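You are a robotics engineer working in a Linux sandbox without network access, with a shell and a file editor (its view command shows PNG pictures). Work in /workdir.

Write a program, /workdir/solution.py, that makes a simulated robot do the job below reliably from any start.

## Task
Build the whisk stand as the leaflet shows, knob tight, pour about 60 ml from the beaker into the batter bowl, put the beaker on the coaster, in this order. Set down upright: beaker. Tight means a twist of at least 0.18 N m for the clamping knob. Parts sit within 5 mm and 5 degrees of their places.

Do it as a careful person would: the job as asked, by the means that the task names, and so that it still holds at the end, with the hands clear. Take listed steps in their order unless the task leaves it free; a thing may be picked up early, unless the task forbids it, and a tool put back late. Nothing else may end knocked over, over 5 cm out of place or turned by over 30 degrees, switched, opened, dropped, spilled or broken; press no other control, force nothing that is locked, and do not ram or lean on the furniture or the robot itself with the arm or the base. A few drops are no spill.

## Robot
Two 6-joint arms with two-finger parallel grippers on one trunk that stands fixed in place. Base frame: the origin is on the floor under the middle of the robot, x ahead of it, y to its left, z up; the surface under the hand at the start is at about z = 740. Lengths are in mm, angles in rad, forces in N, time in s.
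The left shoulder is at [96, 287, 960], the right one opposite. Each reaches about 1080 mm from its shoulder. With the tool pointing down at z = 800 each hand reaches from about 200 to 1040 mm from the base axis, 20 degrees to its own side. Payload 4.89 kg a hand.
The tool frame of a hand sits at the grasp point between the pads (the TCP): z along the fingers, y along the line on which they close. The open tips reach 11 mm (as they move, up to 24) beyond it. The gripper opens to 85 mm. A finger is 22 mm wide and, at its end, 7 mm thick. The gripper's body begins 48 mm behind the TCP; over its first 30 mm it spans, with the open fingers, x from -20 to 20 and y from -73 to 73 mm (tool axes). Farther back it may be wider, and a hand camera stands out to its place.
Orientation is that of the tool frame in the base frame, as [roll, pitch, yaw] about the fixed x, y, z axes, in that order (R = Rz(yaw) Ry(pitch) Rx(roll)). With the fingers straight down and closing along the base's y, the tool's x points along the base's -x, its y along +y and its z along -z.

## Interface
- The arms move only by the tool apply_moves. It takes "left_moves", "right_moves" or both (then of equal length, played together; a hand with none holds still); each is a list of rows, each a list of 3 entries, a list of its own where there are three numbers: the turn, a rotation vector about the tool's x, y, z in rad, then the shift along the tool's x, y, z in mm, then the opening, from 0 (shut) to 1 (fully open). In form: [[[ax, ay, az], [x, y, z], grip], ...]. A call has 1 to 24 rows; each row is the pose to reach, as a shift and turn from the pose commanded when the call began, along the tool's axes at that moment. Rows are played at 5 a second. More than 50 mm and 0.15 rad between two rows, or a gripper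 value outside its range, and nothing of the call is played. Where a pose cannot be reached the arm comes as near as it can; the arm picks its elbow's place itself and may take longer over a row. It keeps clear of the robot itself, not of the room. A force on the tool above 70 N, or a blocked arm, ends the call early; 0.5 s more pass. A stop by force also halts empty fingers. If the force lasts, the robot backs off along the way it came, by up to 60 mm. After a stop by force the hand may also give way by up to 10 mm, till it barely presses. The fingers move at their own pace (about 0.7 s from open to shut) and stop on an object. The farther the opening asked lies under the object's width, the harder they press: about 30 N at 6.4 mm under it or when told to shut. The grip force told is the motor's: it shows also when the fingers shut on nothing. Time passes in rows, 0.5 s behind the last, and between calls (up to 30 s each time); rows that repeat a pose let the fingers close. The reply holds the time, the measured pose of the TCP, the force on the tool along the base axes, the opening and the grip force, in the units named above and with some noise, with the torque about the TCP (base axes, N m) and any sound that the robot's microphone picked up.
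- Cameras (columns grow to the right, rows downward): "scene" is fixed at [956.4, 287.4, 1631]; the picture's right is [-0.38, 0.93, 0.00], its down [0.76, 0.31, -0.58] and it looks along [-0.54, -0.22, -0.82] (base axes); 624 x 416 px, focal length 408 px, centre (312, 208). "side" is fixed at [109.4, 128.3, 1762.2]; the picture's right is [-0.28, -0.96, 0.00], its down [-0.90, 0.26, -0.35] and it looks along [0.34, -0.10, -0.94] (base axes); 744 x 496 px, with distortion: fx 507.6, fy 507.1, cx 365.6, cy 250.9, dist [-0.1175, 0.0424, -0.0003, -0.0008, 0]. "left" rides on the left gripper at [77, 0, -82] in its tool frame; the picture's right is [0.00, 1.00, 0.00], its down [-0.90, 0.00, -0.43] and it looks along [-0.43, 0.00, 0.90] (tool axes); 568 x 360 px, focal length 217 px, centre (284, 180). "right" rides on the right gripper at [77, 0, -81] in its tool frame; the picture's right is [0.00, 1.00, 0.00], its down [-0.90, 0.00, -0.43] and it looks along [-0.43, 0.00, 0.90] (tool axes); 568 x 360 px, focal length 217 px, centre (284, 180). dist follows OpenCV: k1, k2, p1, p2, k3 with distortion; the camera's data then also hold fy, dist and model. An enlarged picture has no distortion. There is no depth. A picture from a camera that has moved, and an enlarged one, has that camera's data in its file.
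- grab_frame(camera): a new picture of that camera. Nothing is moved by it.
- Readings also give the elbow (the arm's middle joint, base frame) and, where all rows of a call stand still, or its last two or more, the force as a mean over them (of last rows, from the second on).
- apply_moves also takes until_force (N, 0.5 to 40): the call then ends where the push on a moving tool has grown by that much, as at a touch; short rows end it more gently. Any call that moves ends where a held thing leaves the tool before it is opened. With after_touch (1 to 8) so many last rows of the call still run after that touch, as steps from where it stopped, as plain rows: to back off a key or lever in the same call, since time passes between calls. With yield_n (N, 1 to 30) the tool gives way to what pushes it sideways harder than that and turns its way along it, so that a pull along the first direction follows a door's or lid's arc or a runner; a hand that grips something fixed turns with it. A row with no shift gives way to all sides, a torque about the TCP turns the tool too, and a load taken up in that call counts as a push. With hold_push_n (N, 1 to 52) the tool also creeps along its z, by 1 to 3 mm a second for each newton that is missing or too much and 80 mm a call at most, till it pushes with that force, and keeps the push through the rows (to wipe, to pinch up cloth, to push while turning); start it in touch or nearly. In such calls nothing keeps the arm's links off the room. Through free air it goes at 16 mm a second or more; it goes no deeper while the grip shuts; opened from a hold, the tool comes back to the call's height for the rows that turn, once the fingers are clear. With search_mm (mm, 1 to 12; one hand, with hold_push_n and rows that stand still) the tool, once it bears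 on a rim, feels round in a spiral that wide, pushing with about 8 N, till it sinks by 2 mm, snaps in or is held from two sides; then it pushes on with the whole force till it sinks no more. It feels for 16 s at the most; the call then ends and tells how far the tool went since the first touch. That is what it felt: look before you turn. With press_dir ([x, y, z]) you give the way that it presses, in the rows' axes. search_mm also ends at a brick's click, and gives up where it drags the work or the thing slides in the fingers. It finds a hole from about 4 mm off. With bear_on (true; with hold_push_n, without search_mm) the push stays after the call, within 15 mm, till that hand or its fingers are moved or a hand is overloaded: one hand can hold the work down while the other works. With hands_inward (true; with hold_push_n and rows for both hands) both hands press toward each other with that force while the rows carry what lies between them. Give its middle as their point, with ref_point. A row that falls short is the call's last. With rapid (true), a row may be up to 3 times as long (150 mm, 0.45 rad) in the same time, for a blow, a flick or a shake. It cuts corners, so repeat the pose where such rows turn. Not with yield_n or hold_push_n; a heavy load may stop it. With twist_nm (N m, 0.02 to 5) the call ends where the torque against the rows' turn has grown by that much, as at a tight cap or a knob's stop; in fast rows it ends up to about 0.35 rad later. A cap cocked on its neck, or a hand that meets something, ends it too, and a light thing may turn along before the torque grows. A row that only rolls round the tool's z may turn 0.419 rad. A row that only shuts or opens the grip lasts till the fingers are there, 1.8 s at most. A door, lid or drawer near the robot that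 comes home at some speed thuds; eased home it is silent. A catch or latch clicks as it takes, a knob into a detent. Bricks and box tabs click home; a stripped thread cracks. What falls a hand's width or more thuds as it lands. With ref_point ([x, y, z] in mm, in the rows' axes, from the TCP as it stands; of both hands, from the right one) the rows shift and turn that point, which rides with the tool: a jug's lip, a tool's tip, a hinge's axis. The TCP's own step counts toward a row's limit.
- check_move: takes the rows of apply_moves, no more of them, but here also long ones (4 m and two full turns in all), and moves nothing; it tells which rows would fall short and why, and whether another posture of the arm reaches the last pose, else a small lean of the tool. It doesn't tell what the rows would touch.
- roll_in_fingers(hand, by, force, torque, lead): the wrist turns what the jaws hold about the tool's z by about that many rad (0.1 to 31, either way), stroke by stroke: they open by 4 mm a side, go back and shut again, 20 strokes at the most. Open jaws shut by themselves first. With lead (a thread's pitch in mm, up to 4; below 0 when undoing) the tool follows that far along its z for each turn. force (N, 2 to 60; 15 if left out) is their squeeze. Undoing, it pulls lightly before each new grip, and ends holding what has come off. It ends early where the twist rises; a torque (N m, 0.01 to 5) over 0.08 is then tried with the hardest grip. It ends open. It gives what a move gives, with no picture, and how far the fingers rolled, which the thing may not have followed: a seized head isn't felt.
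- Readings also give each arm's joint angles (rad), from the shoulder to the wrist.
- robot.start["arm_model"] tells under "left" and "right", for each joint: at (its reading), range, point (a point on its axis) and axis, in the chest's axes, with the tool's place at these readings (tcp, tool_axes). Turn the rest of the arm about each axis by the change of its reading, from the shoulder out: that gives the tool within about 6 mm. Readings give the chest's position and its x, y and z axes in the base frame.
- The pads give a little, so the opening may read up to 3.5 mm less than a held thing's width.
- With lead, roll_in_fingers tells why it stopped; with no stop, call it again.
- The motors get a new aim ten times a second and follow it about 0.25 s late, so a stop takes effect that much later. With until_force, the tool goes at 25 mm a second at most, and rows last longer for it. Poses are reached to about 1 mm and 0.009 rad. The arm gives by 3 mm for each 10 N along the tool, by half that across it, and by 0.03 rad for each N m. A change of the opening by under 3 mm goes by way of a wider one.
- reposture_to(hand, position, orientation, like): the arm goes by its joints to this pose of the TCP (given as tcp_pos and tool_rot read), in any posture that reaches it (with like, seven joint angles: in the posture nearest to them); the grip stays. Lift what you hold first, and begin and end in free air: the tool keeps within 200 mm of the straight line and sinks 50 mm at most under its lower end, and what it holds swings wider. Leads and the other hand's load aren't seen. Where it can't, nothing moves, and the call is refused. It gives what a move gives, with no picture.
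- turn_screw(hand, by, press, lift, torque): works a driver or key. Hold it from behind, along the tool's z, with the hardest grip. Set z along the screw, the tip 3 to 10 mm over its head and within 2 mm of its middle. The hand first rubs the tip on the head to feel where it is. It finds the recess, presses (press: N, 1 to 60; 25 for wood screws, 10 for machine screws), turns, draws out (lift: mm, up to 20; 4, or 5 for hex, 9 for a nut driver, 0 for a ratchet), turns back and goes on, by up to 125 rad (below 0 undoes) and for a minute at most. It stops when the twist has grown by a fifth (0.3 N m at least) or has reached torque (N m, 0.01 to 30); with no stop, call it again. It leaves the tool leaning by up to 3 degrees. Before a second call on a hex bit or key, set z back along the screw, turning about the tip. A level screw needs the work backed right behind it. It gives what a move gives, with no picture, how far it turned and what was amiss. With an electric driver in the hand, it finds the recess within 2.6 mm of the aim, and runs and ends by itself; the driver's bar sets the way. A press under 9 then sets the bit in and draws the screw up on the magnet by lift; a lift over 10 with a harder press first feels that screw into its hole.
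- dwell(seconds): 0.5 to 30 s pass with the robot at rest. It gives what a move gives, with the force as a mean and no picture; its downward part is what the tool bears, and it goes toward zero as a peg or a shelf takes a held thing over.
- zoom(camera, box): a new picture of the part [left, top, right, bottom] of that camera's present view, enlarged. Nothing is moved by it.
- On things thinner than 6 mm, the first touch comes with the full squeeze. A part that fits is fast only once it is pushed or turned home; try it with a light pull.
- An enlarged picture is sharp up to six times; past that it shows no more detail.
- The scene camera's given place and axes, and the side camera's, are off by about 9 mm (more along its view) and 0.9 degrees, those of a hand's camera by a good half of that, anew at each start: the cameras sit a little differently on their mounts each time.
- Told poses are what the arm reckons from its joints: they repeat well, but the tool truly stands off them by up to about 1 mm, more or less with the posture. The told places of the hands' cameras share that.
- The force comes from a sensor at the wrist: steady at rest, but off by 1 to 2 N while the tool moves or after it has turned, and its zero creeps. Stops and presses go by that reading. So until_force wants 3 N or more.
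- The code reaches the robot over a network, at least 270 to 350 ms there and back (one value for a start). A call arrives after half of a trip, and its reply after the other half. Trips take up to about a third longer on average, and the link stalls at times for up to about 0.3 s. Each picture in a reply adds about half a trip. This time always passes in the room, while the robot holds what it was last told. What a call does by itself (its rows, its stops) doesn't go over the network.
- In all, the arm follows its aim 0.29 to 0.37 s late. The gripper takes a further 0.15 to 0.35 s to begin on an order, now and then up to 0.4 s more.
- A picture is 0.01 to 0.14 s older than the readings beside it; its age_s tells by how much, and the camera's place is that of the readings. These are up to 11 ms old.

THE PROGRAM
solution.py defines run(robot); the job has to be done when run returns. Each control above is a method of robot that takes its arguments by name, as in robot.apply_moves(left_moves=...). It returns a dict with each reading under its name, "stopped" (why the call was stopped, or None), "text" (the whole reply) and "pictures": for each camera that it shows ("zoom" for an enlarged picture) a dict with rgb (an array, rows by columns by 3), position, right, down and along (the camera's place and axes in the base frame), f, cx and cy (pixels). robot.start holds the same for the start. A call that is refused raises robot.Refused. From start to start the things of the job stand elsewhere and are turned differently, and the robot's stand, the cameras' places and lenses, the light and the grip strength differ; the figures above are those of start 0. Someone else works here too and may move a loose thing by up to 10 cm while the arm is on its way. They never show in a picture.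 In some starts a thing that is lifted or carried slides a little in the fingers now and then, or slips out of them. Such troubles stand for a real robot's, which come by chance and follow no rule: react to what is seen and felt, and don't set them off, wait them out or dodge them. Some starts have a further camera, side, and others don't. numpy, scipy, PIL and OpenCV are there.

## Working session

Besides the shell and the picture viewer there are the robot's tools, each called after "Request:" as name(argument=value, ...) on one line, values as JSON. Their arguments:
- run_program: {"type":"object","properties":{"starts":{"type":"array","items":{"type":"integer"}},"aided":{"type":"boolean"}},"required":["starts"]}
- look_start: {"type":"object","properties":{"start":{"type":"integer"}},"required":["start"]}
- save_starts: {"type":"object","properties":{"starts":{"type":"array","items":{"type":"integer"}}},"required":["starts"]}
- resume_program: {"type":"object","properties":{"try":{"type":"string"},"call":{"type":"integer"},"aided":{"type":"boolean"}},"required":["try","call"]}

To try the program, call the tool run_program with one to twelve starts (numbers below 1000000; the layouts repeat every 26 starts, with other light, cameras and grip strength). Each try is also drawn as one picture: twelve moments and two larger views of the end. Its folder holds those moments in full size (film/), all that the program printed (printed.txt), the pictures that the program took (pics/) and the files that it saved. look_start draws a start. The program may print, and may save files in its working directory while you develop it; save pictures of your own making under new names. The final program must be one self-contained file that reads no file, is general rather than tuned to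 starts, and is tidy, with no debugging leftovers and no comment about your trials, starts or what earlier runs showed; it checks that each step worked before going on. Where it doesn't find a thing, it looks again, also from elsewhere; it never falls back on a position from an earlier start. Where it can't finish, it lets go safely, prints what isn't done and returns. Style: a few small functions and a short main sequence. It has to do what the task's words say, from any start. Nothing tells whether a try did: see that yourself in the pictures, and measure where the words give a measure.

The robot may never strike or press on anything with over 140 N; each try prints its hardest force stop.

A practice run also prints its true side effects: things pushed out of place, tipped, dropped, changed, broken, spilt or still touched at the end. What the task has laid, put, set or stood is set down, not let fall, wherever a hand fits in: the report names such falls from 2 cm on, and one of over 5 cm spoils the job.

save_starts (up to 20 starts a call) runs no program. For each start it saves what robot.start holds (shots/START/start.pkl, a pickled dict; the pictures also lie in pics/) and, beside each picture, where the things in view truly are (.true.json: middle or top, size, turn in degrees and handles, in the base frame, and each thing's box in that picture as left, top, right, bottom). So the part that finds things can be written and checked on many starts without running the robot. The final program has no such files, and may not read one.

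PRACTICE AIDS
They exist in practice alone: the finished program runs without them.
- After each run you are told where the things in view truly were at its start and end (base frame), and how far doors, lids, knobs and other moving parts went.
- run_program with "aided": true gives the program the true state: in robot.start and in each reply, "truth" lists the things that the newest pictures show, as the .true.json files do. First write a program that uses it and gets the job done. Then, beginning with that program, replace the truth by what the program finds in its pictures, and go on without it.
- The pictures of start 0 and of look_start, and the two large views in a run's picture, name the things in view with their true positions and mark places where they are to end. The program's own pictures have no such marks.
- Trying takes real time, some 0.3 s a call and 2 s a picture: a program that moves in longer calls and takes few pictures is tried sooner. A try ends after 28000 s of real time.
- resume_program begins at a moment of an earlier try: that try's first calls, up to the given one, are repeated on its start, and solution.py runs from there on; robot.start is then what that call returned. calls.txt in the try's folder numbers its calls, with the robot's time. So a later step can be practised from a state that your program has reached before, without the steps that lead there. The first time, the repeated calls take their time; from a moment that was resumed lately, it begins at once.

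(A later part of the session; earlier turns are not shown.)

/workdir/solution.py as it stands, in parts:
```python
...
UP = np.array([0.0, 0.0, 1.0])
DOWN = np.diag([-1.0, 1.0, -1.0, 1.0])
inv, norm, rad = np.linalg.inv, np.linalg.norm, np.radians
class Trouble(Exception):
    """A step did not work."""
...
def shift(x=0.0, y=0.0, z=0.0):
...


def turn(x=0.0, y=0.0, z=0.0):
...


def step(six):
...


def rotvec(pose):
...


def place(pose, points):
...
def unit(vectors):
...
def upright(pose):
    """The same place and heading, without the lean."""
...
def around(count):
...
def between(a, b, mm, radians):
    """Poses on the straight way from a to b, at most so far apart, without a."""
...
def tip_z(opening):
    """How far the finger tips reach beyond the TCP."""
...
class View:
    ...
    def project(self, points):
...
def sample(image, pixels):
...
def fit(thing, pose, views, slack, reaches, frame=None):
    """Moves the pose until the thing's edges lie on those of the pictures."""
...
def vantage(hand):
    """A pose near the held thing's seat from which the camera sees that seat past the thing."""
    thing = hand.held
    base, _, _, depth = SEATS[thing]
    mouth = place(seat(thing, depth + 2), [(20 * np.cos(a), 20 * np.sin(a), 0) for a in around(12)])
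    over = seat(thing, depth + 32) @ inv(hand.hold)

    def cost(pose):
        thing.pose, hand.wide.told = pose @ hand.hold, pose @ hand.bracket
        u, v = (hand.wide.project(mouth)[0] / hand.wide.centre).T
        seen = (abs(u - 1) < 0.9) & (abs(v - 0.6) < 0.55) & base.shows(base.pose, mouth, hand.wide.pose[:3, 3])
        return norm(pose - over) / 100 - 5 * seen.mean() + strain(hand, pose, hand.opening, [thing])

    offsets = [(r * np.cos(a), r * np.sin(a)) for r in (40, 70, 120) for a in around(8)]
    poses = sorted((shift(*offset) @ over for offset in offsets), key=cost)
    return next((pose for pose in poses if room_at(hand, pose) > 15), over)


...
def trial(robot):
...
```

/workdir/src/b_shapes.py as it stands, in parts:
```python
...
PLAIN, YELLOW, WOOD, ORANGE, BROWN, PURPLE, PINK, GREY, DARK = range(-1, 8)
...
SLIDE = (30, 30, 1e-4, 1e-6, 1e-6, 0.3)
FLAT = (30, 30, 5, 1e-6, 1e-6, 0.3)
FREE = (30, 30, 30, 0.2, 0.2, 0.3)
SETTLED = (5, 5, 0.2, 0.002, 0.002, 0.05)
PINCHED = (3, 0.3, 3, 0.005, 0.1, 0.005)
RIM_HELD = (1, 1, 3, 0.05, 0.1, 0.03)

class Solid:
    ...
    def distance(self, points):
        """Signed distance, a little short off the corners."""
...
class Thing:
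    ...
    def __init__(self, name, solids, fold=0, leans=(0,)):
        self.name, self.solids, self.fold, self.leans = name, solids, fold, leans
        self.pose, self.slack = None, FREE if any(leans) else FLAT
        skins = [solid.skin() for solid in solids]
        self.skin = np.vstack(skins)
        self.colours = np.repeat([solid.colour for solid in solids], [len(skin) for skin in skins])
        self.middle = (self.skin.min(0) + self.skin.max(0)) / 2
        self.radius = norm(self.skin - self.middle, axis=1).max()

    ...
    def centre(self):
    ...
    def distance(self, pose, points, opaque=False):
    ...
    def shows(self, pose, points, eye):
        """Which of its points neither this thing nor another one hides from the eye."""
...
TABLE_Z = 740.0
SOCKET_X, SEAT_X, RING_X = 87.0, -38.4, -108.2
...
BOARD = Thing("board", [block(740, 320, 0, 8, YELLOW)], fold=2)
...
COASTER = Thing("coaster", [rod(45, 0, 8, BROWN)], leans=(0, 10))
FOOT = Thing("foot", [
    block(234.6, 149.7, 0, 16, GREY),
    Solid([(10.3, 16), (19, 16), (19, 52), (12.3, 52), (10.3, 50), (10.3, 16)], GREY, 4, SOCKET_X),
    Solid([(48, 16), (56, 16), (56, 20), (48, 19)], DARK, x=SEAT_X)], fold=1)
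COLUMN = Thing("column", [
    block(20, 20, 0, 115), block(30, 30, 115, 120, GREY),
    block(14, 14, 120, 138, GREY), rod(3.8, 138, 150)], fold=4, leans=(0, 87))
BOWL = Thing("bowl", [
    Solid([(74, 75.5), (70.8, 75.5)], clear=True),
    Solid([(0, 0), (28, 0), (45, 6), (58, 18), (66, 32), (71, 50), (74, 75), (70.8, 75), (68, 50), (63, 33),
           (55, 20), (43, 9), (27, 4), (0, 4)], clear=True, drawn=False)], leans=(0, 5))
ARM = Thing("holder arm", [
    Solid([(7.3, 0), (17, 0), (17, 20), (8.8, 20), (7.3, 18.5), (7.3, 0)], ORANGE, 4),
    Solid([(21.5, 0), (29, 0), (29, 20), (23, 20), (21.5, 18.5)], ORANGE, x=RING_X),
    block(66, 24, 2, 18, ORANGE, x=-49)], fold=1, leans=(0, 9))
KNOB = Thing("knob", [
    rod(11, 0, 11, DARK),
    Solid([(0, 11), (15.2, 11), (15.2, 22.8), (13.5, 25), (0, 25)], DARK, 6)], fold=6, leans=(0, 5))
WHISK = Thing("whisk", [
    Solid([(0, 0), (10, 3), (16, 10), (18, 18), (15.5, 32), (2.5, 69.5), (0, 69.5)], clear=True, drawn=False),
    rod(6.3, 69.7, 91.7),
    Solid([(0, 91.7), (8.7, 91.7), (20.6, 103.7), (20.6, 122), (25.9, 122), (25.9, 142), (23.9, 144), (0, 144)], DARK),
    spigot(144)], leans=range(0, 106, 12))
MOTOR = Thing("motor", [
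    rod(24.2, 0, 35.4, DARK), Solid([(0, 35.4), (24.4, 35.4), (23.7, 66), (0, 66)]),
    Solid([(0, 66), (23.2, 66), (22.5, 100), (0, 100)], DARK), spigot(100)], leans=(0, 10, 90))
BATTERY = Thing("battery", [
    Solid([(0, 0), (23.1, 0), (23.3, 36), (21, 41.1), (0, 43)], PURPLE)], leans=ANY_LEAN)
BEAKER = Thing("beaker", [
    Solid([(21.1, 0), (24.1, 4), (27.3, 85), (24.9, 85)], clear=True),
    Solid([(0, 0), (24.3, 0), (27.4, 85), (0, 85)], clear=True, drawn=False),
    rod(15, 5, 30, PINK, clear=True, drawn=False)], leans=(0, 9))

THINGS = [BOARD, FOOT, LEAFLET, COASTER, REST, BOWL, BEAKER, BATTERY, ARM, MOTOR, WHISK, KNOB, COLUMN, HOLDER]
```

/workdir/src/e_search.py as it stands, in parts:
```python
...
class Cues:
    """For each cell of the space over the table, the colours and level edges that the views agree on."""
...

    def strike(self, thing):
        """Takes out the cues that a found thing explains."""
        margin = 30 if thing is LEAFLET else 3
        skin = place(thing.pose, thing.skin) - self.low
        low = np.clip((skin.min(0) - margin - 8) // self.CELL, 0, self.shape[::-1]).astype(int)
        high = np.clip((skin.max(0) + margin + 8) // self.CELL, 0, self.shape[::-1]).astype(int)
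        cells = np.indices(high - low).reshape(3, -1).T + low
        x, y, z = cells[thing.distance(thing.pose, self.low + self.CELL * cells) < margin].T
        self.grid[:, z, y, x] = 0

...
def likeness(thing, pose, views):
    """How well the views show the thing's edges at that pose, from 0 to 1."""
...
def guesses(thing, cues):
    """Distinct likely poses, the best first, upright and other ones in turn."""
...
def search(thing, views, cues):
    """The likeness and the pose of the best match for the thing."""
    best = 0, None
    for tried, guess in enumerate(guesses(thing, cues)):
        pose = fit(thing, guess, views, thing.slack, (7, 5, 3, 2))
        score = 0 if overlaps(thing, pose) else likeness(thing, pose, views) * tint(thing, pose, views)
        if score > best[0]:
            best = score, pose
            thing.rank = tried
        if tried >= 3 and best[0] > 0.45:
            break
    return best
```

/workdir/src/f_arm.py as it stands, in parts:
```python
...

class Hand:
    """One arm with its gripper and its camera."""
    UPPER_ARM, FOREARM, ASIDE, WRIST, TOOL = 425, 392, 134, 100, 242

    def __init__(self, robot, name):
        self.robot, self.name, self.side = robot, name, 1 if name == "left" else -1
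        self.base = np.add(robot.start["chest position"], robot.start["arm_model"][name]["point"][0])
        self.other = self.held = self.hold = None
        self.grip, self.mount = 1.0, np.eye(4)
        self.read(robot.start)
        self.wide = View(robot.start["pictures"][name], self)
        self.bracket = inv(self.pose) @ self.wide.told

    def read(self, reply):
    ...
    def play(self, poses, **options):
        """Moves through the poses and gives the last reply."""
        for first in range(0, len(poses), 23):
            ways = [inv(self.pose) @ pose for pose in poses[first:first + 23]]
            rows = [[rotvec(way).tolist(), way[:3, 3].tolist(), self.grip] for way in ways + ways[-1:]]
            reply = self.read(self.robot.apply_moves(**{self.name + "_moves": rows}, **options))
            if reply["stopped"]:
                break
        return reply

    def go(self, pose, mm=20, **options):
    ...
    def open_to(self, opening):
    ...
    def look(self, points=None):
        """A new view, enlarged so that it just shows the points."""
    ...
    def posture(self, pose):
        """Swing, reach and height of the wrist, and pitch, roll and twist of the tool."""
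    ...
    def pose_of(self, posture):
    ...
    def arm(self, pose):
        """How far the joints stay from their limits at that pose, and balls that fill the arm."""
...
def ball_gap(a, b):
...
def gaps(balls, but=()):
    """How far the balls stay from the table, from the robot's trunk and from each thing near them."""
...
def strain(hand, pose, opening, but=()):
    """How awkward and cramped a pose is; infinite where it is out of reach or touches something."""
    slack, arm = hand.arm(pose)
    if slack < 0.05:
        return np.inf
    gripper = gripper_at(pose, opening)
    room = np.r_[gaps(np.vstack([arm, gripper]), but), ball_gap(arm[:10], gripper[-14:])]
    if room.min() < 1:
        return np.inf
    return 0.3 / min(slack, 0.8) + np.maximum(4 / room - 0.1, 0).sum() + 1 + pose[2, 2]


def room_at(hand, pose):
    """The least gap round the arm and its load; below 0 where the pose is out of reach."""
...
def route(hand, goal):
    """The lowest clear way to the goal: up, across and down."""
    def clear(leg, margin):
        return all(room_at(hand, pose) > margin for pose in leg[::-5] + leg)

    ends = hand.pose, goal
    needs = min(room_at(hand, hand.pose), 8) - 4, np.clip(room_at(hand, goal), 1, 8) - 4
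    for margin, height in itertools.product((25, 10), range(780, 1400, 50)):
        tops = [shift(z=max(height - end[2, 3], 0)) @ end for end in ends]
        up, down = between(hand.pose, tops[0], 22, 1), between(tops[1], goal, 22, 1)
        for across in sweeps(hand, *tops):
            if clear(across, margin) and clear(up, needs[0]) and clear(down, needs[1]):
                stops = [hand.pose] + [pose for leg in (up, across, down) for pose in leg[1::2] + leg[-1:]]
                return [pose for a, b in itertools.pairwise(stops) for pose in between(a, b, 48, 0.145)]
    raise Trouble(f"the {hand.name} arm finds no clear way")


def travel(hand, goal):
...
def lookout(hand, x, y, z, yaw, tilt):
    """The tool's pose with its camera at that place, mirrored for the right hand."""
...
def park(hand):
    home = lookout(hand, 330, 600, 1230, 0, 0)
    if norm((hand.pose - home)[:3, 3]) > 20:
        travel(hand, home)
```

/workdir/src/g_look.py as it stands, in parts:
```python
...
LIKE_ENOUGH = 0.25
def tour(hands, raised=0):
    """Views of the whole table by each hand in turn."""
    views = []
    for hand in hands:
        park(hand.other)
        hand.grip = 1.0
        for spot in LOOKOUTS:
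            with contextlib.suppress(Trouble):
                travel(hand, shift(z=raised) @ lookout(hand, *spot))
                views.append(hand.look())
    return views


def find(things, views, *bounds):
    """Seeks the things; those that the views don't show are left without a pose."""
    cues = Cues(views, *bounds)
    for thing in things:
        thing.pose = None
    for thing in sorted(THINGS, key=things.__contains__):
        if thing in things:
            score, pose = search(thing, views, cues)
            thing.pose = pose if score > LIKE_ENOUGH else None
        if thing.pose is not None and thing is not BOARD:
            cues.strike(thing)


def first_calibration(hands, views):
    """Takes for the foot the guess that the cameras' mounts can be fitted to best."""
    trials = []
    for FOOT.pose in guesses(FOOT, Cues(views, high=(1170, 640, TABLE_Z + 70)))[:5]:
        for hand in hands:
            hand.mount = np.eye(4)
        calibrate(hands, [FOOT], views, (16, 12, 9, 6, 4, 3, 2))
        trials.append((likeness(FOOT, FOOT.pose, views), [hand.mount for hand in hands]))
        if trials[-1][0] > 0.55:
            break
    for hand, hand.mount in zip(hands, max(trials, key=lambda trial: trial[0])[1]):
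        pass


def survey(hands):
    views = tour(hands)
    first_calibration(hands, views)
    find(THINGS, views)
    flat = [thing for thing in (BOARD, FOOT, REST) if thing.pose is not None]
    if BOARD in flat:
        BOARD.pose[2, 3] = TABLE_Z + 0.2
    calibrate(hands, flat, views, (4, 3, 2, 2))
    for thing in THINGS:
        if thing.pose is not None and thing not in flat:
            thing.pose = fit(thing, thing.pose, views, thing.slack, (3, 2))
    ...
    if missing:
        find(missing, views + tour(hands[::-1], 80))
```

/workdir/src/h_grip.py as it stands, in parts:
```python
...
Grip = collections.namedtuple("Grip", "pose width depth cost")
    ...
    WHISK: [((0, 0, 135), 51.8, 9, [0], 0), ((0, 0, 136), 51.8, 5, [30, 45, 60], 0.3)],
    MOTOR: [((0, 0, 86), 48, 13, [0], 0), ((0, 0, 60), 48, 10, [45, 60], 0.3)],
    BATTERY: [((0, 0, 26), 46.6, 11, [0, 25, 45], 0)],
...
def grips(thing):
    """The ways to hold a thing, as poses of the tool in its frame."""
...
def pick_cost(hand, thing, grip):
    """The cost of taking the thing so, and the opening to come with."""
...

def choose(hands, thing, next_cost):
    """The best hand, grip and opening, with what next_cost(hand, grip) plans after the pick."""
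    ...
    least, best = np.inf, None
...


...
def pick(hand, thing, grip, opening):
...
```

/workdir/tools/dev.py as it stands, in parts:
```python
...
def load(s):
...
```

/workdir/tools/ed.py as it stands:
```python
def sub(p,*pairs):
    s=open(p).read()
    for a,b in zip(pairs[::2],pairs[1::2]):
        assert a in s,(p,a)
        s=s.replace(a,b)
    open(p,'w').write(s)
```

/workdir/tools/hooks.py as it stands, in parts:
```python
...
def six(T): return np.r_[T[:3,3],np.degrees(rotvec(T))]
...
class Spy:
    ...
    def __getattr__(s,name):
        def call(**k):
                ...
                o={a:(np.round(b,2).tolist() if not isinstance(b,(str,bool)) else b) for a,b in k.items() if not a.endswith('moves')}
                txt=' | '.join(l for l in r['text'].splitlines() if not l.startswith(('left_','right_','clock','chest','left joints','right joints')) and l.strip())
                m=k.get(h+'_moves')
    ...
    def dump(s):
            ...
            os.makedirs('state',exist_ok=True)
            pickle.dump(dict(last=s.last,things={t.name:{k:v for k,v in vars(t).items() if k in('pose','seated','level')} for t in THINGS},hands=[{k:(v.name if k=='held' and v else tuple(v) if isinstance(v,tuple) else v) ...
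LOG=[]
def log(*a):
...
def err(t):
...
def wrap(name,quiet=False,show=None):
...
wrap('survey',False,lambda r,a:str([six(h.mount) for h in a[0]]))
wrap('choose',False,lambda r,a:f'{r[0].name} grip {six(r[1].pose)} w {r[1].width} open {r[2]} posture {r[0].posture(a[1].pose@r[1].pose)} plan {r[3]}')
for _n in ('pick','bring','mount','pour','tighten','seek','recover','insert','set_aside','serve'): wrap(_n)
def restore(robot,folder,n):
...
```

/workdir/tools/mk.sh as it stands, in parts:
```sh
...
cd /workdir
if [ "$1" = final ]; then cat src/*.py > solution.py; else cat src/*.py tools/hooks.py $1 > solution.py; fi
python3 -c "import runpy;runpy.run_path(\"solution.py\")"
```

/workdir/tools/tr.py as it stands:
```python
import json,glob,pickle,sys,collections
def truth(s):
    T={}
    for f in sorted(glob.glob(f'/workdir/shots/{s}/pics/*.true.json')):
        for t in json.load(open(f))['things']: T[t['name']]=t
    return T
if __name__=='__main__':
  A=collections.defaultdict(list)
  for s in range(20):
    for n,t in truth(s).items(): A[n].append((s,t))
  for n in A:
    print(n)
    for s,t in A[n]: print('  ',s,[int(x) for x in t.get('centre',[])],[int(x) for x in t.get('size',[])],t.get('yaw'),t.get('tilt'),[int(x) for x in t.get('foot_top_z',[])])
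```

```bash
cd /workdir && mkdir -p old && cp -r src old/src_023 && python3 - <<'EOF'
exec(open('tools/ed.py').read())
sub('src/b_shapes.py',
'''        self.pose, self.slack = None, FREE if any(leans) else FLAT
''','''        self.pose, self.seated, self.slack = None, False, FREE if any(leans) else FLAT
''',
'''PINCHED = (3, 0.3, 3, 0.005, 0.1, 0.005)
''','''FIRM = (0.4, 0.3, 0.4, 0.003, 0.005, 0.003)
PINCHED = (3, 0.3, 3, 0.005, 0.1, 0.005)
''',
'''THINGS = [''','''BARE_SPOTS = []
THINGS = [''')
sub('src/e_search.py','''            thing.rank = tried
''','',
'''    def strike(self, thing):''','''    def bare_spots(self):
        """Places with a hand's width of bare table all round."""
        bare = np.pad(np.uint8(self.grid[WOOD, 0] > 3), 1)
        room = cv2.distanceTransform(cv2.medianBlur(bare, 5), cv2.DIST_L2, 5)[1::8, 1::8] * self.CELL
        return [self.low + 8 * self.CELL * np.array([x, y, 0]) for y, x in np.argwhere(room > 95)]

    def strike(self, thing):''')
sub('src/f_arm.py',
'''        self.other = self.held = self.hold = None
        self.grip, self.mount = 1.0, np.eye(4)
''','''        self.other = self.held = self.hold = self.pinch = None
        self.grip, self.mount, self.heard = 1.0, np.eye(4), ""
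        self.home = lookout(self, 330, 600, 1230, 0, 0)
        self.parked = self.arm(self.home)[1]
''',
'''        for first in range(0, len(poses), 23):
            ways = [inv(self.pose) @ pose for pose in poses[first:first + 23]]
            rows = [[rotvec(way).tolist(), way[:3, 3].tolist(), self.grip] for way in ways + ways[-1:]]
            reply = self.read(self.robot.apply_moves(**{self.name + "_moves": rows}, **options))
            if reply["stopped"]:
                break
        return reply
''','''        while True:
            poses = between(self.pose, poses[0], 49, 0.149) + poses[1:]
            ways, poses = [inv(self.pose) @ pose for pose in poses[:23]], poses[23:]
            rows = [[rotvec(way).tolist(), way[:3, 3].tolist(), self.grip] for way in ways + ways[-1:]]
            reply = self.read(self.robot.apply_moves(**{self.name + "_moves": rows}, **options))
            self.heard += reply["text"].partition("heard:")[2]
            if self.held and (self.opening < self.pinch.width / 4 or "left the tool" in reply["text"]):
                thing, self.held = self.held, None
                raise lost(thing, "slipped out")
            if reply["stopped"] or not poses:
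                return reply
''',
'''    room = np.r_[gaps(np.vstack([arm, gripper]), but), ball_gap(arm[:10], gripper[-14:])]
''','''    room = np.r_[gaps(np.vstack([arm, gripper]), but), ball_gap(arm[:10], gripper[-14:]),
                 ball_gap(np.vstack([arm, gripper[-14:]]), hand.other.parked) / 4 - 15]
''',
'''    for margin, height in itertools.product((25, 10), range(780, 1400, 50)):
''','''    lowest = 780 if norm((goal - hand.pose)[:2, 3]) < 170 else 930
    for margin, height in itertools.product((25, 10), range(lowest, 1400, 50)):
''',
'''    home = lookout(hand, 330, 600, 1230, 0, 0)
    if norm((hand.pose - home)[:3, 3]) > 20:
''','''    """Swings the arm out to its side; a load keeps its lean."""
    home = hand.pose_of(np.r_[hand.posture(hand.home)[:3], hand.posture(hand.pose if hand.held else hand.home)[3:]])
    if norm((hand.pose - home)[:3, 3]) > 20:
''',
'''class Hand:''','''def lost(thing, how="is not where it was"):
    """Forgets where the thing is, or the stand that it is part of."""
    (FOOT if thing.seated else thing).pose = None
    return Trouble(f"the {thing.name} {how}")


class Hand:''')
sub('src/g_look.py',
'''    """Views of the whole table by each hand in turn."""
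    views = []
    for hand in hands:
''','''    """Views of the whole table by each free hand in turn."""
    views = []
    for hand in (hand for hand in hands if not hand.held):
''',
'''def find(things, views, *bounds):''','''def find(things, views):''',
'''    cues = Cues(views, *bounds)
''','''    cues = Cues(views)
    BARE_SPOTS[:] = cues.bare_spots()
''',
'''    for FOOT.pose in guesses(FOOT, Cues(views, high=(1170, 640, TABLE_Z + 70)))[:5]:
        for hand in hands:
            hand.mount = np.eye(4)
''','''    for guess in guesses(FOOT, Cues(views, high=(1170, 640, TABLE_Z + 70)))[:5]:
        FOOT.pose, hands[0].mount, hands[1].mount = guess, np.eye(4), np.eye(4)
''',
'''    for hand, hand.mount in zip(hands, max(trials, key=lambda trial: trial[0])[1]):
        pass
''','''    hands[0].mount, hands[1].mount = max(trials, key=lambda trial: trial[0])[1]
''',
'''        find(missing, views + tour(hands[::-1], 80))
''','''        find(missing, views + tour(hands[::-1], 80))


def seek(hands, needed, raised):
    """Looks round again where a needed thing is lost, for it and for all that has moved."""
    if any(thing.pose is None for thing in needed):
        views = tour(sorted(hands, key=lambda hand: -norm(hand.pose - hand.home)), raised)
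        find([thing for thing in THINGS if not (thing.seated or holder(hands, thing))
              and (thing.pose is None or likeness(thing, thing.pose, views) < LIKE_ENOUGH)], views)
        for thing in needed:
            if thing.pose is None:
                raise Trouble(f"the {thing.name} is not to be seen")
        for thing in SEATS:
            thing.pose = seat(thing) if thing.seated else thing.pose
''')
s=open('src/h_grip.py').read()
s=s[:s.index('def choose(')].replace('''MOTOR: [((0, 0, 86), 48, 13, [0], 0), ((0, 0, 60), 48, 10, [45, 60], 0.3)]''','''MOTOR: [((0, 0, 56), 48, 16, [45, 60], 0), ((0, 0, 105), 22, 4, [0], 3)]''')
s+='''def choose(hands, thing, plan):
    """The best hand, grip and opening, counting the cost of what plan(hand, grip) does after the pick."""
    picks = [(*pick_cost(hand, thing, grip), hand, grip) for hand in hands for grip in grips(thing)]
    least, best = np.inf, None
    for cost, opening, hand, grip in sorted(picks, key=lambda pick: pick[0]):
        total = cost + plan(hand, grip)[0] if cost + 0.5 < least else np.inf
        if total < least:
            least, best = total, (hand, grip, opening)
    if not best:
        raise Trouble(f"no hand can take the {thing.name}")
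    return best


def facing(grip):
    """The heading of the fingers round the thing's axis."""
    return np.arctan2(grip.pose[1, 2], grip.pose[0, 2])


def holder(hands, thing):
    return next((hand for hand in hands if hand.held is thing), None)


def close_view(hand, thing):
    return hand.look(place(thing.pose, thing.skin))


def best_fit(thing, views, slack, frame):
    """The best of several fits that begin a little off the thing's pose."""
    nudges = np.diag(np.minimum(slack, [2, 2, 2, 0, 0.05, 0.3 * (thing is KNOB)]))
    nudges = [0 * nudges[0]] + [sign * nudge for nudge in nudges if nudge.max() > 0.04 for sign in (-1, 1)]
    starts = [frame @ step(nudge) @ inv(frame) @ thing.pose for nudge in nudges]
    poses = [fit(thing, start, views, slack, (3, 2, 1.2, 0.8), frame) for start in starts]
    poses.append(fit(thing, thing.pose, views, slack, (12, 9, 6, 4, 3, 2, 1.2, 0.8), frame))
    return max(poses, key=lambda pose: likeness(thing, pose, views))


def refit(thing, views, slack=None):
    """Corrects the thing's pose, if the last view shows it about there."""
    pose = best_fit(thing, views, slack or thing.slack, shift(*thing.centre))
    if likeness(thing, pose, views[-1:]) < LIKE_ENOUGH:
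        raise lost(thing)
    thing.pose = pose


def examine(hand, thing, grip):
    """Close views of the thing from both sides of a grip."""
    park(hand.other)
    hand.grip, views, pose = 1.0, [], thing.pose @ grip.pose
    for side in (-80, 80):
        spots = (shift(*side * unit(pose[:3, 1] * [1, 1, 0]) + z * UP) @ pose @ shift(z=-40) for z in range(60, 300, 40))
        spot = next((spot for spot in spots if room_at(hand, spot) > 26), None)
        if spot is not None:
            travel(hand, spot)
        views.append(close_view(hand, thing))
    return views


def grasp(hand, thing, grip, opening, views):
    hand.grip = min(opening / 85, 1.0)
    travel(hand, shift(z=45) @ thing.pose @ grip.pose)
    refit(thing, views + [close_view(hand, thing)])
    if hand.go(thing.pose @ grip.pose, until_force=8)["stopped"]:
        raise lost(thing, "is blocked by something")
    hand.open_to(0)
    if not max(grip.width - 5, 1.1) < hand.opening < grip.width + 4:
        hand.open_to(opening)
        raise lost(thing, "was missed")
    hold = inv(hand.pose) @ thing.pose
    hand.held, hand.hold = thing, shift(y=(inv(grip.pose) - hold)[1, 3]) @ hold
    hand.pinch, hand.heard = grip, ""


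def fetch(hands, thing, plan):
    """Picks the thing up, unless it is held already; gives the hand and what is planned for it."""
    hand = holder(hands, thing)
    if not hand:
        hand, grip, opening = choose(hands, thing, plan)
        views = examine(hand, thing, grip)
        refit(thing, views)
        grasp(hand, thing, grip, opening, views)
        hand.go(shift(z=30) @ hand.pose, 6)
    return hand, plan(hand, hand.pinch._replace(pose=inv(hand.hold)))[1]


def check_hold(hand):
    """Sees how the thing sits in the fingers now, and gives the view of it."""
    thing, grip = hand.held, hand.pinch
    thing.pose = hand.pose @ hand.hold
    views = [close_view(hand, thing)]
    pads = hand.pose @ shift(z=tip_z(grip.width) - grip.depth)
    firm, slid = (best_fit(thing, views, slack, pads) for slack in (FIRM, RIM_HELD if thing is BOWL else PINCHED))
    thing.pose = slid if likeness(thing, slid, views) > 1.25 * likeness(thing, firm, views) else firm
    hand.hold = inv(hand.pose) @ thing.pose
    return views[0]


def release(hand):
    """Opens the fingers and draws them off upward."""
    hand.held.pose, hand.held = hand.pose @ hand.hold, None
    hand.pinch = hand.pinch._replace(pose=inv(hand.hold))
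    hand.open_to(hand.pinch.width + 20)
    hand.go(shift(z=55) @ hand.pose)


'''
open('src/h_grip.py','w').write(s)
EOF
cat > src/i_build.py <<'EOF'
# ---------------------------------------------------------------- building the stand

# What each part rests on and where, how high up on the part that is, how deep it goes in,
# and how far short of that a light push may leave it.
Seat = collections.namedtuple("Seat", "base point height depth proud")
SEATS = {
    COLUMN: Seat(FOOT, (SOCKET_X, 0, 16), 0, 36, 5), BOWL: Seat(FOOT, (SEAT_X, 0, 16), 0, 8, 8),
    ARM: Seat(COLUMN, (0, 0, 120), 0, 30, 5), KNOB: Seat(COLUMN, (0, 0, 140), 0, 10, 9),
    WHISK: Seat(ARM, (RING_X, 0, 20), 122, 122, 5), MOTOR: Seat(WHISK, (0, 0, 144), 0, 12, 7),
    BATTERY: Seat(MOTOR, (0, 0, 100), 0, 12, 7), BEAKER: Seat(COASTER, (0, 0, 8), 0, 10, 8)}
KNOB_PITCH, KNOB_TORQUE = 1.25, 0.3


def seat(thing, above=0):
    base, point, height, *_ = SEATS[thing]
    return upright(base.pose @ shift(*point)) @ shift(z=above - height)


def plan_seat(thing, hand, grip):
    """The cost and the best heading of the thing at its seat."""
    return min((strain(hand, seat(thing) @ turn(z=heading) @ grip.pose, grip.width + 20, [thing]), heading)
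               for heading in around(thing.fold or 12))


def plan_aside(thing, hand, grip):
    """The cost and the tool's pose for putting the thing on the bare table."""
    attitude = turn(y=rad(86) * (thing is WHISK)) @ turn(z=-facing(grip)) @ shift(*-thing.middle)
    tool = shift(z=-place(attitude, thing.skin)[:, 2].min()) @ attitude @ grip.pose
    spots = [spot for spot in BARE_SPOTS if gaps(np.array([[*spot, 90]]), [thing])[1:].min() > 0]
    spots.sort(key=lambda spot: norm(spot - hand.base))
    poses = [shift(*spot) @ turn(z=heading) @ tool for spot in spots[:18:3] for heading in around(12)]
    return min(((strain(hand, pose, grip.width + 26, [thing]), pose) for pose in poses),
               key=lambda way: way[0], default=(np.inf, None))


def put_aside(hands, thing):
    plan = functools.partial(plan_aside, thing)
    hand, goal = fetch(hands, thing, plan)
    if goal is None:
        raise Trouble(f"there is no room for the {thing.name}")
    travel(hand, shift(z=30) @ goal)
    hand.go(shift(z=-4) @ goal, 3, until_force=4)
    release(hand)


def in_the_way(thing):
    """Whether the loose whisk rests on the thing or on the foot."""
    if WHISK.seated or WHISK.pose is None or thing is WHISK:
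        return False
    return min(other.distance(other.pose, place(WHISK.pose, WHISK.skin)).min() for other in (thing, FOOT)) < 4


def vantage(hand):
    """A pose near the held thing's seat from which the camera sees that seat past the thing."""
    thing = hand.held
    base, depth = SEATS[thing].base, SEATS[thing].depth
    mouth = place(seat(thing, depth + 2), [(20 * np.cos(a), 20 * np.sin(a), 0) for a in around(12)])
    over = seat(thing, depth + 32) @ inv(hand.hold)

    def cost(pose):
        thing.pose, hand.wide.told = pose @ hand.hold, pose @ hand.bracket
        u, v = (hand.wide.project(mouth)[0] / hand.wide.centre).T
        seen = (abs(u - 1) < 0.9) & (abs(v - 0.6) < 0.55) & base.shows(base.pose, mouth, hand.wide.pose[:3, 3])
        return norm(pose - over) / 100 - 5 * seen.mean() + strain(hand, pose, hand.opening, [thing])

    offsets = [(r * np.cos(a), r * np.sin(a)) for r in (40, 70, 120) for a in around(8)]
    poses = sorted((shift(*offset) @ over for offset in offsets), key=cost)
    return next((pose for pose in poses if room_at(hand, pose) > 15), over)


def align(hand):
    """Brings the held thing just over its seat, looking at both on the way."""
    thing = hand.held
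    base, depth = SEATS[thing].base, SEATS[thing].depth
    park(hand.other)
    travel(hand, vantage(hand))
    check_hold(hand)
    refit(base, [close_view(hand, base)], SETTLED)
    hand.go(seat(thing, depth + 25) @ inv(hand.hold))
    check_hold(hand)
    hand.go(seat(thing, depth + 4) @ inv(hand.hold), 10, until_force=8)


def lower(hand, force):
    """Lowers the held thing until it bears with that force; gives its height over its seat."""
    def height():
        return (hand.pose @ hand.hold - seat(hand.held))[2, 3]

    hand.go(shift(z=-height() - 6 - force / 3) @ hand.pose, 3, until_force=force)
    return height()


def insert(hand):
    proud = SEATS[hand.held].proud
    if lower(hand, 8) > proud:
        hand.play([hand.pose], hold_push_n=10, search_mm=5, press_dir=(-hand.pose[2, :3]).tolist())
        if lower(hand, 5) > proud + 1:
            raise Trouble(f"the {hand.held.name} does not go in")


def tighten(hand):
    """Screws the held knob down; one that jams early is undone again."""
    rolled = 0
    for _ in range(5):
        reply = hand.read(hand.robot.roll_in_fingers(hand=hand.name, by=25, lead=KNOB_PITCH, torque=KNOB_TORQUE))
        rolled += reply["fingers rolled"]
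        if reply["stopped"]:
            break
    if rolled < 15 or "torque" not in str(reply["stopped"]):
        hand.read(hand.robot.roll_in_fingers(hand=hand.name, by=-min(rolled + 3, 31), lead=-KNOB_PITCH))
        raise Trouble("the knob does not screw down")


def press_home(hand, thing):
    """Presses on the thing's top with shut fingers."""
    top = shift(*place(thing.pose, (0, 0, thing.skin[:, 2].max() + tip_z(0))))
    pose = min((top @ turn(z=heading) @ DOWN for heading in around(8)), key=lambda pose: strain(hand, pose, 0, [thing]))
    travel(hand, shift(z=40) @ pose)
    hand.open_to(0)
    hand.go(shift(z=-25) @ pose, 3, until_force=42)
    hand.go(shift(z=55) @ hand.pose)


def check_seat(hand, thing):
    """Looks whether the thing sits in its place; the bowl is slid to the middle of its ring."""
    thing.pose = seat(thing)
    for _ in range(4):
        views = examine(hand, thing, hand.pinch)
        refit(thing, views, SLIDE if thing is BOWL else FLAT)
        miss = (seat(thing) - thing.pose)[:3, 3]
        if thing is not BOWL or norm(miss) < 1.8:
            break
        grasp(hand, thing, hand.pinch, hand.pinch.width + 20, views)
        hand.go(shift(*miss[:2]) @ hand.pose, 2)
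        release(hand)
        thing.pose = seat(thing)
    if norm(miss) > (15 if thing is BEAKER else 5):
        raise Trouble(f"the {thing.name} sits {norm(miss):.0f} mm off")
    thing.seated = True


def mount(thing, hands):
    if holder(hands, WHISK) and thing is not WHISK or in_the_way(thing):
        put_aside(hands, WHISK)
    hand, heading = fetch(hands, thing, functools.partial(plan_seat, thing))
    hand.hold = hand.hold @ turn(z=-heading)
    align(hand)
    insert(hand)
    if thing is KNOB:
        tighten(hand)
    if thing in (MOTOR, BATTERY):
        lower(hand, 28)
    release(hand)
    if thing in (MOTOR, BATTERY) and "snap" not in hand.heard:
        press_home(hand, thing)
    check_seat(hand, thing)


EOF
cat > src/j_pour.py <<'EOF'
# ---------------------------------------------------------------- pouring

POUR_ML, ML_PER_MM = 60, 1.5
# The batter is thick: what stays in the beaker, as a level, depends on how far it is tipped.
STAYING_LEVELS, TILTS = (17.5, 24, 30.5, 47), rad((108, 102, 96, 84))


def pouring(plan, tilt):
    """The beaker's pose, tipped that far with its lip over the bowl."""
    bearing, aim, spin = plan
    lip = shift(-50, 0, 75.5 + np.interp(tilt, rad([0, 20, 65]), [105, 100, 55]))
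    return seat(BOWL) @ turn(z=bearing) @ lip @ turn(z=aim) @ turn(y=tilt) @ shift(-26, 0, -85) @ turn(z=spin)


def plan_pour(known, hand, grip):
    """The cost, the side from which the beaker is tipped, the way that it points and how the hand holds it."""
    def cost(plan):
        worst = 0
        for tilt in rad([108, 0, 55, 30, 80]):
            worst = max(worst, strain(hand, pouring(plan, tilt) @ tool, grip.width, [BEAKER]))
            skin = np.pad(place(pouring(plan, tilt), BEAKER.skin[:150]), ((0, 0), (0, 1)))
            room = gaps(skin, [BEAKER]).min() if worst < np.inf else 0
            if room < 6:
                return np.inf
            worst = max(worst, 25 / room)
        return worst

    tool, key = turn(z=-facing(grip)) @ grip.pose, (hand, *grip.pose[2].round(2))
    if key not in known:
        plans = itertools.product(rad(range(-75, 76, 15)), rad(range(-80, 81, 20)), rad([-65, -55, 55, 65]))
        known[key] = *min((cost(plan), plan) for plan in plans), plan_seat(BEAKER, hand, grip)[0]
    tipping, (bearing, aim, spin), setting_down = known[key]
    return tipping + setting_down, (bearing, aim, spin - facing(grip))


def level(view, contrast):
    """The height of the lowest edge of that contrast on the near wall of the beaker."""
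    eye = place(inv(BEAKER.pose), view.pose[:3, 3])
    heights, bearings = np.arange(8, 84, 0.5)[:, None], np.linspace(-0.6, 0.6, 25)
    spokes = np.exp(1j * (np.arctan2(eye[1], eye[0]) + bearings)) * (22 + heights / 30)
    jump = 0
    for slant in range(-12, 13, 2):
        wall = place(BEAKER.pose, np.dstack([spokes.real, spokes.imag, heights + slant * bearings]))
        shade = np.log(sample(view.rgb, view.project(wall)[0]) + 15)
        sharp, lasting = shade[9:-5] - shade[5:-9], shade[14:] - shade[:-14]
        jump = np.maximum(jump, norm(np.median([sharp, lasting], axis=2), axis=2).min(0))
    first = np.argmax(jump > min(contrast, 0.6 * jump.max()))
    return np.average(heights[7:-7, 0][first:first + 5], weights=jump[first:first + 5] + 1e-9)


def flatten_coaster(hands):
    """Pushes a coaster that rocks on the board's edge a little farther onto the board."""
    at = place(inv(BOARD.pose), COASTER.centre)[:2]
    way = BOARD.pose[:2, :2] @ (np.clip(at, [-350, -140], [350, 140]) - at)
    if 11 < norm(way) < 42:
        frame = shift(*COASTER.pose[:2, 3], TABLE_Z + 3 + tip_z(40)) @ turn(z=np.arctan2(way[1], way[0]))
        ways = [(hand, frame @ shift(-62) @ turn(z=flip) @ DOWN) for hand in hands for flip in around(2)]
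        hand, pose = min(ways, key=lambda way: strain(*way, 40))
        before = COASTER.centre
        refit(COASTER, examine(hand, COASTER, Grip(inv(COASTER.pose) @ pose, 40, 0, 0)))
        hand.grip, pose = 40 / 85, shift(*(COASTER.centre - before)[:2]) @ pose
        travel(hand, shift(z=30) @ pose)
        hand.go(pose, until_force=8)
        hand.go(shift(*way + 11 * unit(way)) @ hand.pose, 3, until_force=8)
        hand.go(shift(*-5 * unit(way), 55) @ hand.pose)
        COASTER.pose = shift(*COASTER.centre[:2] + way, TABLE_Z + 8)


def pour(hands):
    hand, plan = fetch(hands, BEAKER, functools.partial(plan_pour, {}))
    park(hand.other)
    travel(hand, pouring(plan, 0) @ inv(hand.hold))
    now = level(check_hold(hand), 0.08 if BEAKER.full else 0.25)
    BEAKER.full = BEAKER.full or now
    aim = wanted = BEAKER.full - POUR_ML / ML_PER_MM
    for _ in range(3):
        if now > wanted + 5:
            tilts = np.linspace(0, np.interp(aim, STAYING_LEVELS, TILTS), 21)
            poses = [pouring(plan, tilt) @ inv(hand.hold) for tilt in tilts]
            hand.play(poses[1:])
            hand.robot.dwell(seconds=5)
            reached = min(range(len(poses)), key=lambda k: norm(rotvec(inv(hand.pose) @ poses[k])))
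            hand.play(poses[reached::-1])
            now = level(check_hold(hand), 0.08)
            aim -= (now - wanted) / 2
    print(f"About {(BEAKER.full - now) * ML_PER_MM:.0f} ml are poured.")


EOF
cat > src/z_main.py <<'EOF'
# ---------------------------------------------------------------- the job

def attempt(hands, action, needed):
    """Tries the action a few times, backing off and looking round between the tries."""
    for tried in range(5):
        try:
            seek(hands, needed, 40 * (tried % 3))
            action(hands)
            return True
        except (Trouble, hands[0].robot.Refused) as trouble:
            print(f"Trouble: {trouble}.")
            back_off(hands)
    return False


def back_off(hands):
    for hand in hands:
        with contextlib.suppress(Trouble):
            if hand.pose[2, 3] < 1000 or room_at(hand, hand.pose) < 25:
                hand.go(shift(z=max(50, 1000 - hand.pose[2, 3])) @ hand.pose, until_force=25)


def withdraw(hands):
    """Puts down what is still held and takes the hands clear."""
    for hand in hands:
        with contextlib.suppress(Trouble):
            if hand.held:
                put_aside(hands, hand.held)
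            park(hand)


def run(robot):
    hands = Hand(robot, "right"), Hand(robot, "left")
    hands[0].other, hands[1].other = hands[::-1]
    steps = [("look round", survey, [])]
    steps += [(f"fit the {part.name}", functools.partial(mount, part), [FOOT, part]) for part in list(SEATS)[:-1]]
    steps += [("lay the coaster flat", flatten_coaster, [FOOT, BOARD, COASTER]),
              ("pour", pour, [FOOT, BEAKER, COASTER]),
              ("put the beaker on the coaster", functools.partial(mount, BEAKER), [FOOT, BEAKER, COASTER])]
    while steps and attempt(hands, *steps[0][1:]):
        steps.pop(0)
    withdraw(hands)
    print("Not done: " + ", ".join(name for name, *_ in steps) if steps else "Done.")
EOF
python3 - <<'EOF'
exec(open('/workdir/tools/ed.py').read())
sub('src/b_shapes.py','''        self.pose, self.seated, self.slack = None, False, FREE if any(leans) else FLAT
''','''        self.pose, self.slack = None, FREE if any(leans) else FLAT
        self.seated, self.full = False, None
''')
sub('tools/hooks.py',"('pose','seated','level')","('pose','seated','full')"," plan {r[3]}'","'",
"('pick','bring','mount','pour','tighten','seek','recover','insert','set_aside','serve'): wrap(_n)","('fetch','mount','pour','tighten','insert','put_aside','press_home','flatten_coaster','back_off'): wrap(_n)\nwrap('level',False,lambda r,a:f'v{a[0].n} {r:.1f}');wrap('lower',False,lambda r,a:f'{r:.1f}');wrap('check_seat',False,lambda r,a:f'miss {(a[1].pose-seat(a[1]))[:3,3]}')\nwrap('check_hold',False,lambda r,a:f'{a[0].held.name} hold {six(a[0].hold)} {err(a[0].held)}')",
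"'left joints','right joints'","'left joints','right joints','left joint','right joint'")
EOF
grep -n "hands *=" runs/009_start0/solution.py | tail -3; tools/mk.sh
```

```text
1057:    robot.n=n;robot.hands=hands
1061:    _hi(s,robot,name);robot.hands=(robot.hands or [])+[s]
1072:    hands=[Hand(robot,n) for n in('left','right')];hands[0].other,hands[1].other=hands[::-1]
```

```bash
cd /workdir && cat > tools/dry.py <<'EOF'
exec(open('/workdir/tools/dev.py').read());exec(open('/workdir/src/z_main.py').read())
class Dry:
    class Refused(Exception): pass
    def __init__(s,start): s.start=start;s.r={k:v for k,v in start.items() if k!='pictures'};s.t=0;s.width=0
    def apply_moves(s,**k):
        n='left' if 'left_moves' in k else 'right';rows=k[n+'_moves'];s.t+=len(rows)*.2+.9
        T=shift(*s.r[n+'_tcp_pos'])@turn(*Rotation.from_euler('xyz',s.r[n+'_tool_rot']).as_rotvec());last=np.eye(4)
        for a,p,g in rows:
            W=shift(*p)@turn(*a);d=inv(last)@W;last=W
            assert norm(d[:3,3])<=50 and norm(rotvec(d))<=.15,'row too long'
        T=T@W;s.r.update({n+'_tcp_pos':T[:3,3],n+'_tool_rot':Rotation.from_matrix(T[:3,:3]).as_euler('xyz'),n+'_opening':g*85 or s.width,'text':'heard: snap','stopped':None})
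        return s.r
    def dwell(s,**k): pass
Hand.look=lambda s,p=None:None
def refit(*a): pass
def check_hold(h): h.held.pose=h.pose@h.hold
def tighten(h): pass
def lower(h,f): h.go(seat(h.held)@inv(h.hold));return 0
def level(v,c): return 65 if c>.1 else 25
_choose=choose
def choose(hands,thing,plan):
    t=time.process_time();r=_choose(hands,thing,plan);h,g,o=r;h.robot.width=g.width;p=plan(h,g)
    OUT.append(f"{thing.name[:4]}:{h.name[0]} t{np.degrees(np.arccos(np.clip(-g.pose[2,2],-1,1))):.0f} {pick_cost(h,thing,g)[0]:.1f}+{p[0]:.1f}"+(f' cpu{time.process_time()-t:.0f}' if time.process_time()-t>2 else '')+(f' {np.degrees([*p[1][:2],p[1][2]+facing(g)]).round()}' if thing is BEAKER else ''))
    return r
def seek(*a): pass
for s in sys.argv[1:] or (0,1,2,3,4,6,7,9,10,11,12,13,16,17,18,19):
    M,F=pickle.load(open(f'/workdir/tmp/found{s}.pkl','rb'));OUT=[]
    f=f'/workdir/tmp/spots{s}.pkl'
    if not os.path.exists(f): pickle.dump(Cues(load(s)[0],high=(1170,640,TABLE_Z+8)).bare_spots(),open(f,'wb'))
    BARE_SPOTS[:]=pickle.load(open(f,'rb'))
    def survey(hands):
        for t in THINGS:t.pose=F[t.name];t.seated=False;t.full=None
    R=Dry(pickle.load(open(f'/workdir/shots/{int(s)%20}/start.pkl','rb')));t=time.process_time()
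    run(R);print(s,len(BARE_SPOTS),'spots',f'{R.t:.0f}s cpu {time.process_time()-t:.0f}',' | '.join(OUT),flush=True)
EOF
(python3 tools/dry.py 0 1 2 3 4 6 7 9 > tmp/o1.txt 2>&1 &) ; python3 tools/dry.py 10 11 12 13 16 17 18 19 > tmp/o2.txt 2>&1; sleep 20; cat tmp/o1.txt tmp/o2.txt | grep -v -E "^Done|^About" | uniq -c
```

```text
      1 0 110 spots 326s cpu 15 colu:l t0 0.9+0.4 | bowl:l t10 1.1+0.4 | hold:r t0 1.6+0.5 | knob:l t0 1.1+0.6 | whis:r t60 4.4+1.3 | moto:r t45 1.3+0.7 | batt:r t0 1.3+0.4 | beak:r t52 1.6+2.4 cpu8 [ 30. -60.  65.]
      5 Trouble: no hand can take the whisk.
      1 Not done: fit the whisk, fit the motor, fit the battery, lay the coaster flat, pour, put the beaker on the coaster
      1 1 130 spots 153s cpu 2 colu:l t0 0.9+0.4 | bowl:r t10 1.1+0.4 | hold:l t0 2.6+0.6 | knob:l t0 1.3+0.6
      1 2 105 spots 361s cpu 14 colu:l t0 1.2+0.4 | bowl:l t10 1.1+0.4 | hold:l t0 1.9+0.5 | whis:r t60 1.4+0.5 | knob:l t0 1.3+0.6 | whis:r t30 1.7+0.7 | moto:r t45 1.3+0.7 | batt:r t0 1.3+0.4 | beak:l t52 1.7+2.7 cpu7 [  0.  60. -55.]
      1 3 96 spots 353s cpu 14 colu:r t0 0.9+0.4 | bowl:l t10 1.1+0.4 | hold:l t0 1.7+0.5 | knob:l t0 2.1+0.6 | whis:r t0 1.0+0.6 | moto:r t45 1.2+0.7 | batt:r t25 1.5+0.6 | beak:l t52 1.5+2.6 cpu7 [ 15. -60.  55.]
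      5 Trouble: the right arm finds no clear way.
      1 Not done: fit the whisk, fit the motor, fit the battery, lay the coaster flat, pour, put the beaker on the coaster
      1 4 77 spots 188s cpu 4 colu:r t0 0.9+0.4 | bowl:l t10 1.1+0.4 | hold:r t0 1.7+0.6 | knob:l t0 1.1+0.6 | whis:r t60 2.5+1.4
      1 6 100 spots 323s cpu 15 colu:r t45 2.1+0.7 | bowl:l t10 1.1+0.4 | hold:l t0 2.4+0.5 | knob:l t0 1.8+0.6 | whis:l t0 1.2+0.6 cpu3 | moto:r t45 1.8+0.7 | batt:r t25 2.2+0.6 | beak:l t52 1.5+2.5 cpu8 [ 30.  40. -65.]
      5 Trouble: no hand can take the holder arm.
      1 Not done: fit the holder arm, fit the knob, fit the whisk, fit the motor, fit the battery, lay the coaster flat, pour, put the beaker on the coaster
      1 7 84 spots 82s cpu 1 colu:r t0 0.9+0.4 | bowl:l t10 1.1+0.4
      5 Trouble: no hand can take the column.
      1 Not done: fit the column, fit the bowl, fit the holder arm, fit the knob, fit the whisk, fit the motor, fit the battery, lay the coaster flat, pour, put the beaker on the coaster
      1 9 87 spots 40s cpu 1 whis:r t60 6.2+0.5
      5 Trouble: no hand can take the holder arm.
      1 Not done: fit the holder arm, fit the knob, fit the whisk, fit the motor, fit the battery, lay the coaster flat, pour, put the beaker on the coaster
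      1 10 70 spots 75s cpu 1 colu:l t0 0.9+0.4 | bowl:l t10 1.1+0.4
      5 Trouble: the right arm finds no clear way.
      1 Not done: fit the whisk, fit the motor, fit the battery, lay the coaster flat, pour, put the beaker on the coaster
      1 11 113 spots 182s cpu 4 colu:l t0 1.0+0.4 | bowl:l t10 1.1+0.4 | hold:r t0 1.9+0.5 | knob:r t0 2.5+0.6 | whis:r t45 1.6+1.1
      5 Trouble: the right arm finds no clear way.
      1 Not done: fit the whisk, fit the motor, fit the battery, lay the coaster flat, pour, put the beaker on the coaster
      1 12 70 spots 218s cpu 3 colu:l t0 0.9+0.4 | bowl:l t10 1.1+0.4 | hold:r t0 2.5+0.5 | knob:l t0 1.1+0.6 | whis:r t60 1.5+1.4
      5 Trouble: the left arm finds no clear way.
      1 Not done: pour, put the beaker on the coaster
      1 13 115 spots 351s cpu 16 colu:r t45 2.4+0.7 | bowl:l t10 1.1+0.4 | whis:l t60 1.2+0.6 | hold:l t0 1.7+0.5 | knob:r t0 2.6+0.6 | whis:r t60 1.4+1.3 | moto:r t45 1.3+0.7 | batt:l t25 1.4+0.6 | beak:l t52 1.7+2.7 cpu3 [  0.  60. -55.]
      5 Trouble: no hand can take the motor.
      1 Not done: fit the motor, fit the battery, lay the coaster flat, pour, put the beaker on the coaster
      1 16 134 spots 245s cpu 9 whis:r t45 1.4+0.7 cpu5 | colu:r t0 1.0+0.4 | bowl:l t10 1.1+0.4 | hold:r t0 1.7+0.5 | knob:l t0 1.1+0.6 | whis:r t30 1.7+0.7
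      1 17 103 spots 372s cpu 15 whis:l t60 2.8+0.5 | colu:l t0 1.0+0.4 | bowl:r t10 1.0+0.4 | hold:r t0 1.9+0.5 | knob:l t0 1.1+0.6 | whis:l t45 1.5+0.9 | moto:r t45 1.2+0.7 | batt:r t0 1.2+0.4 | beak:r t52 1.4+2.3 cpu8 [ 15. -60.  65.]
      1 18 62 spots 338s cpu 14 colu:r t0 1.0+0.4 | bowl:r t10 1.1+0.4 | hold:l t0 1.7+0.5 | knob:l t0 1.1+0.6 | whis:r t60 1.4+1.3 | moto:r t45 1.4+0.7 | batt:r t25 1.1+0.6 | beak:r t52 1.5+2.3 cpu7 [  0. -40.  65.]
      5 Trouble: the right arm finds no clear way.
      1 Not done: fit the whisk, fit the motor, fit the battery, lay the coaster flat, pour, put the beaker on the coaster
      1 19 86 spots 189s cpu 4 colu:r t60 1.7+1.2 | bowl:r t10 1.1+0.4 | hold:l t0 1.8+0.5 | knob:r t0 2.3+0.6 | whis:r t30 2.1+0.7
```

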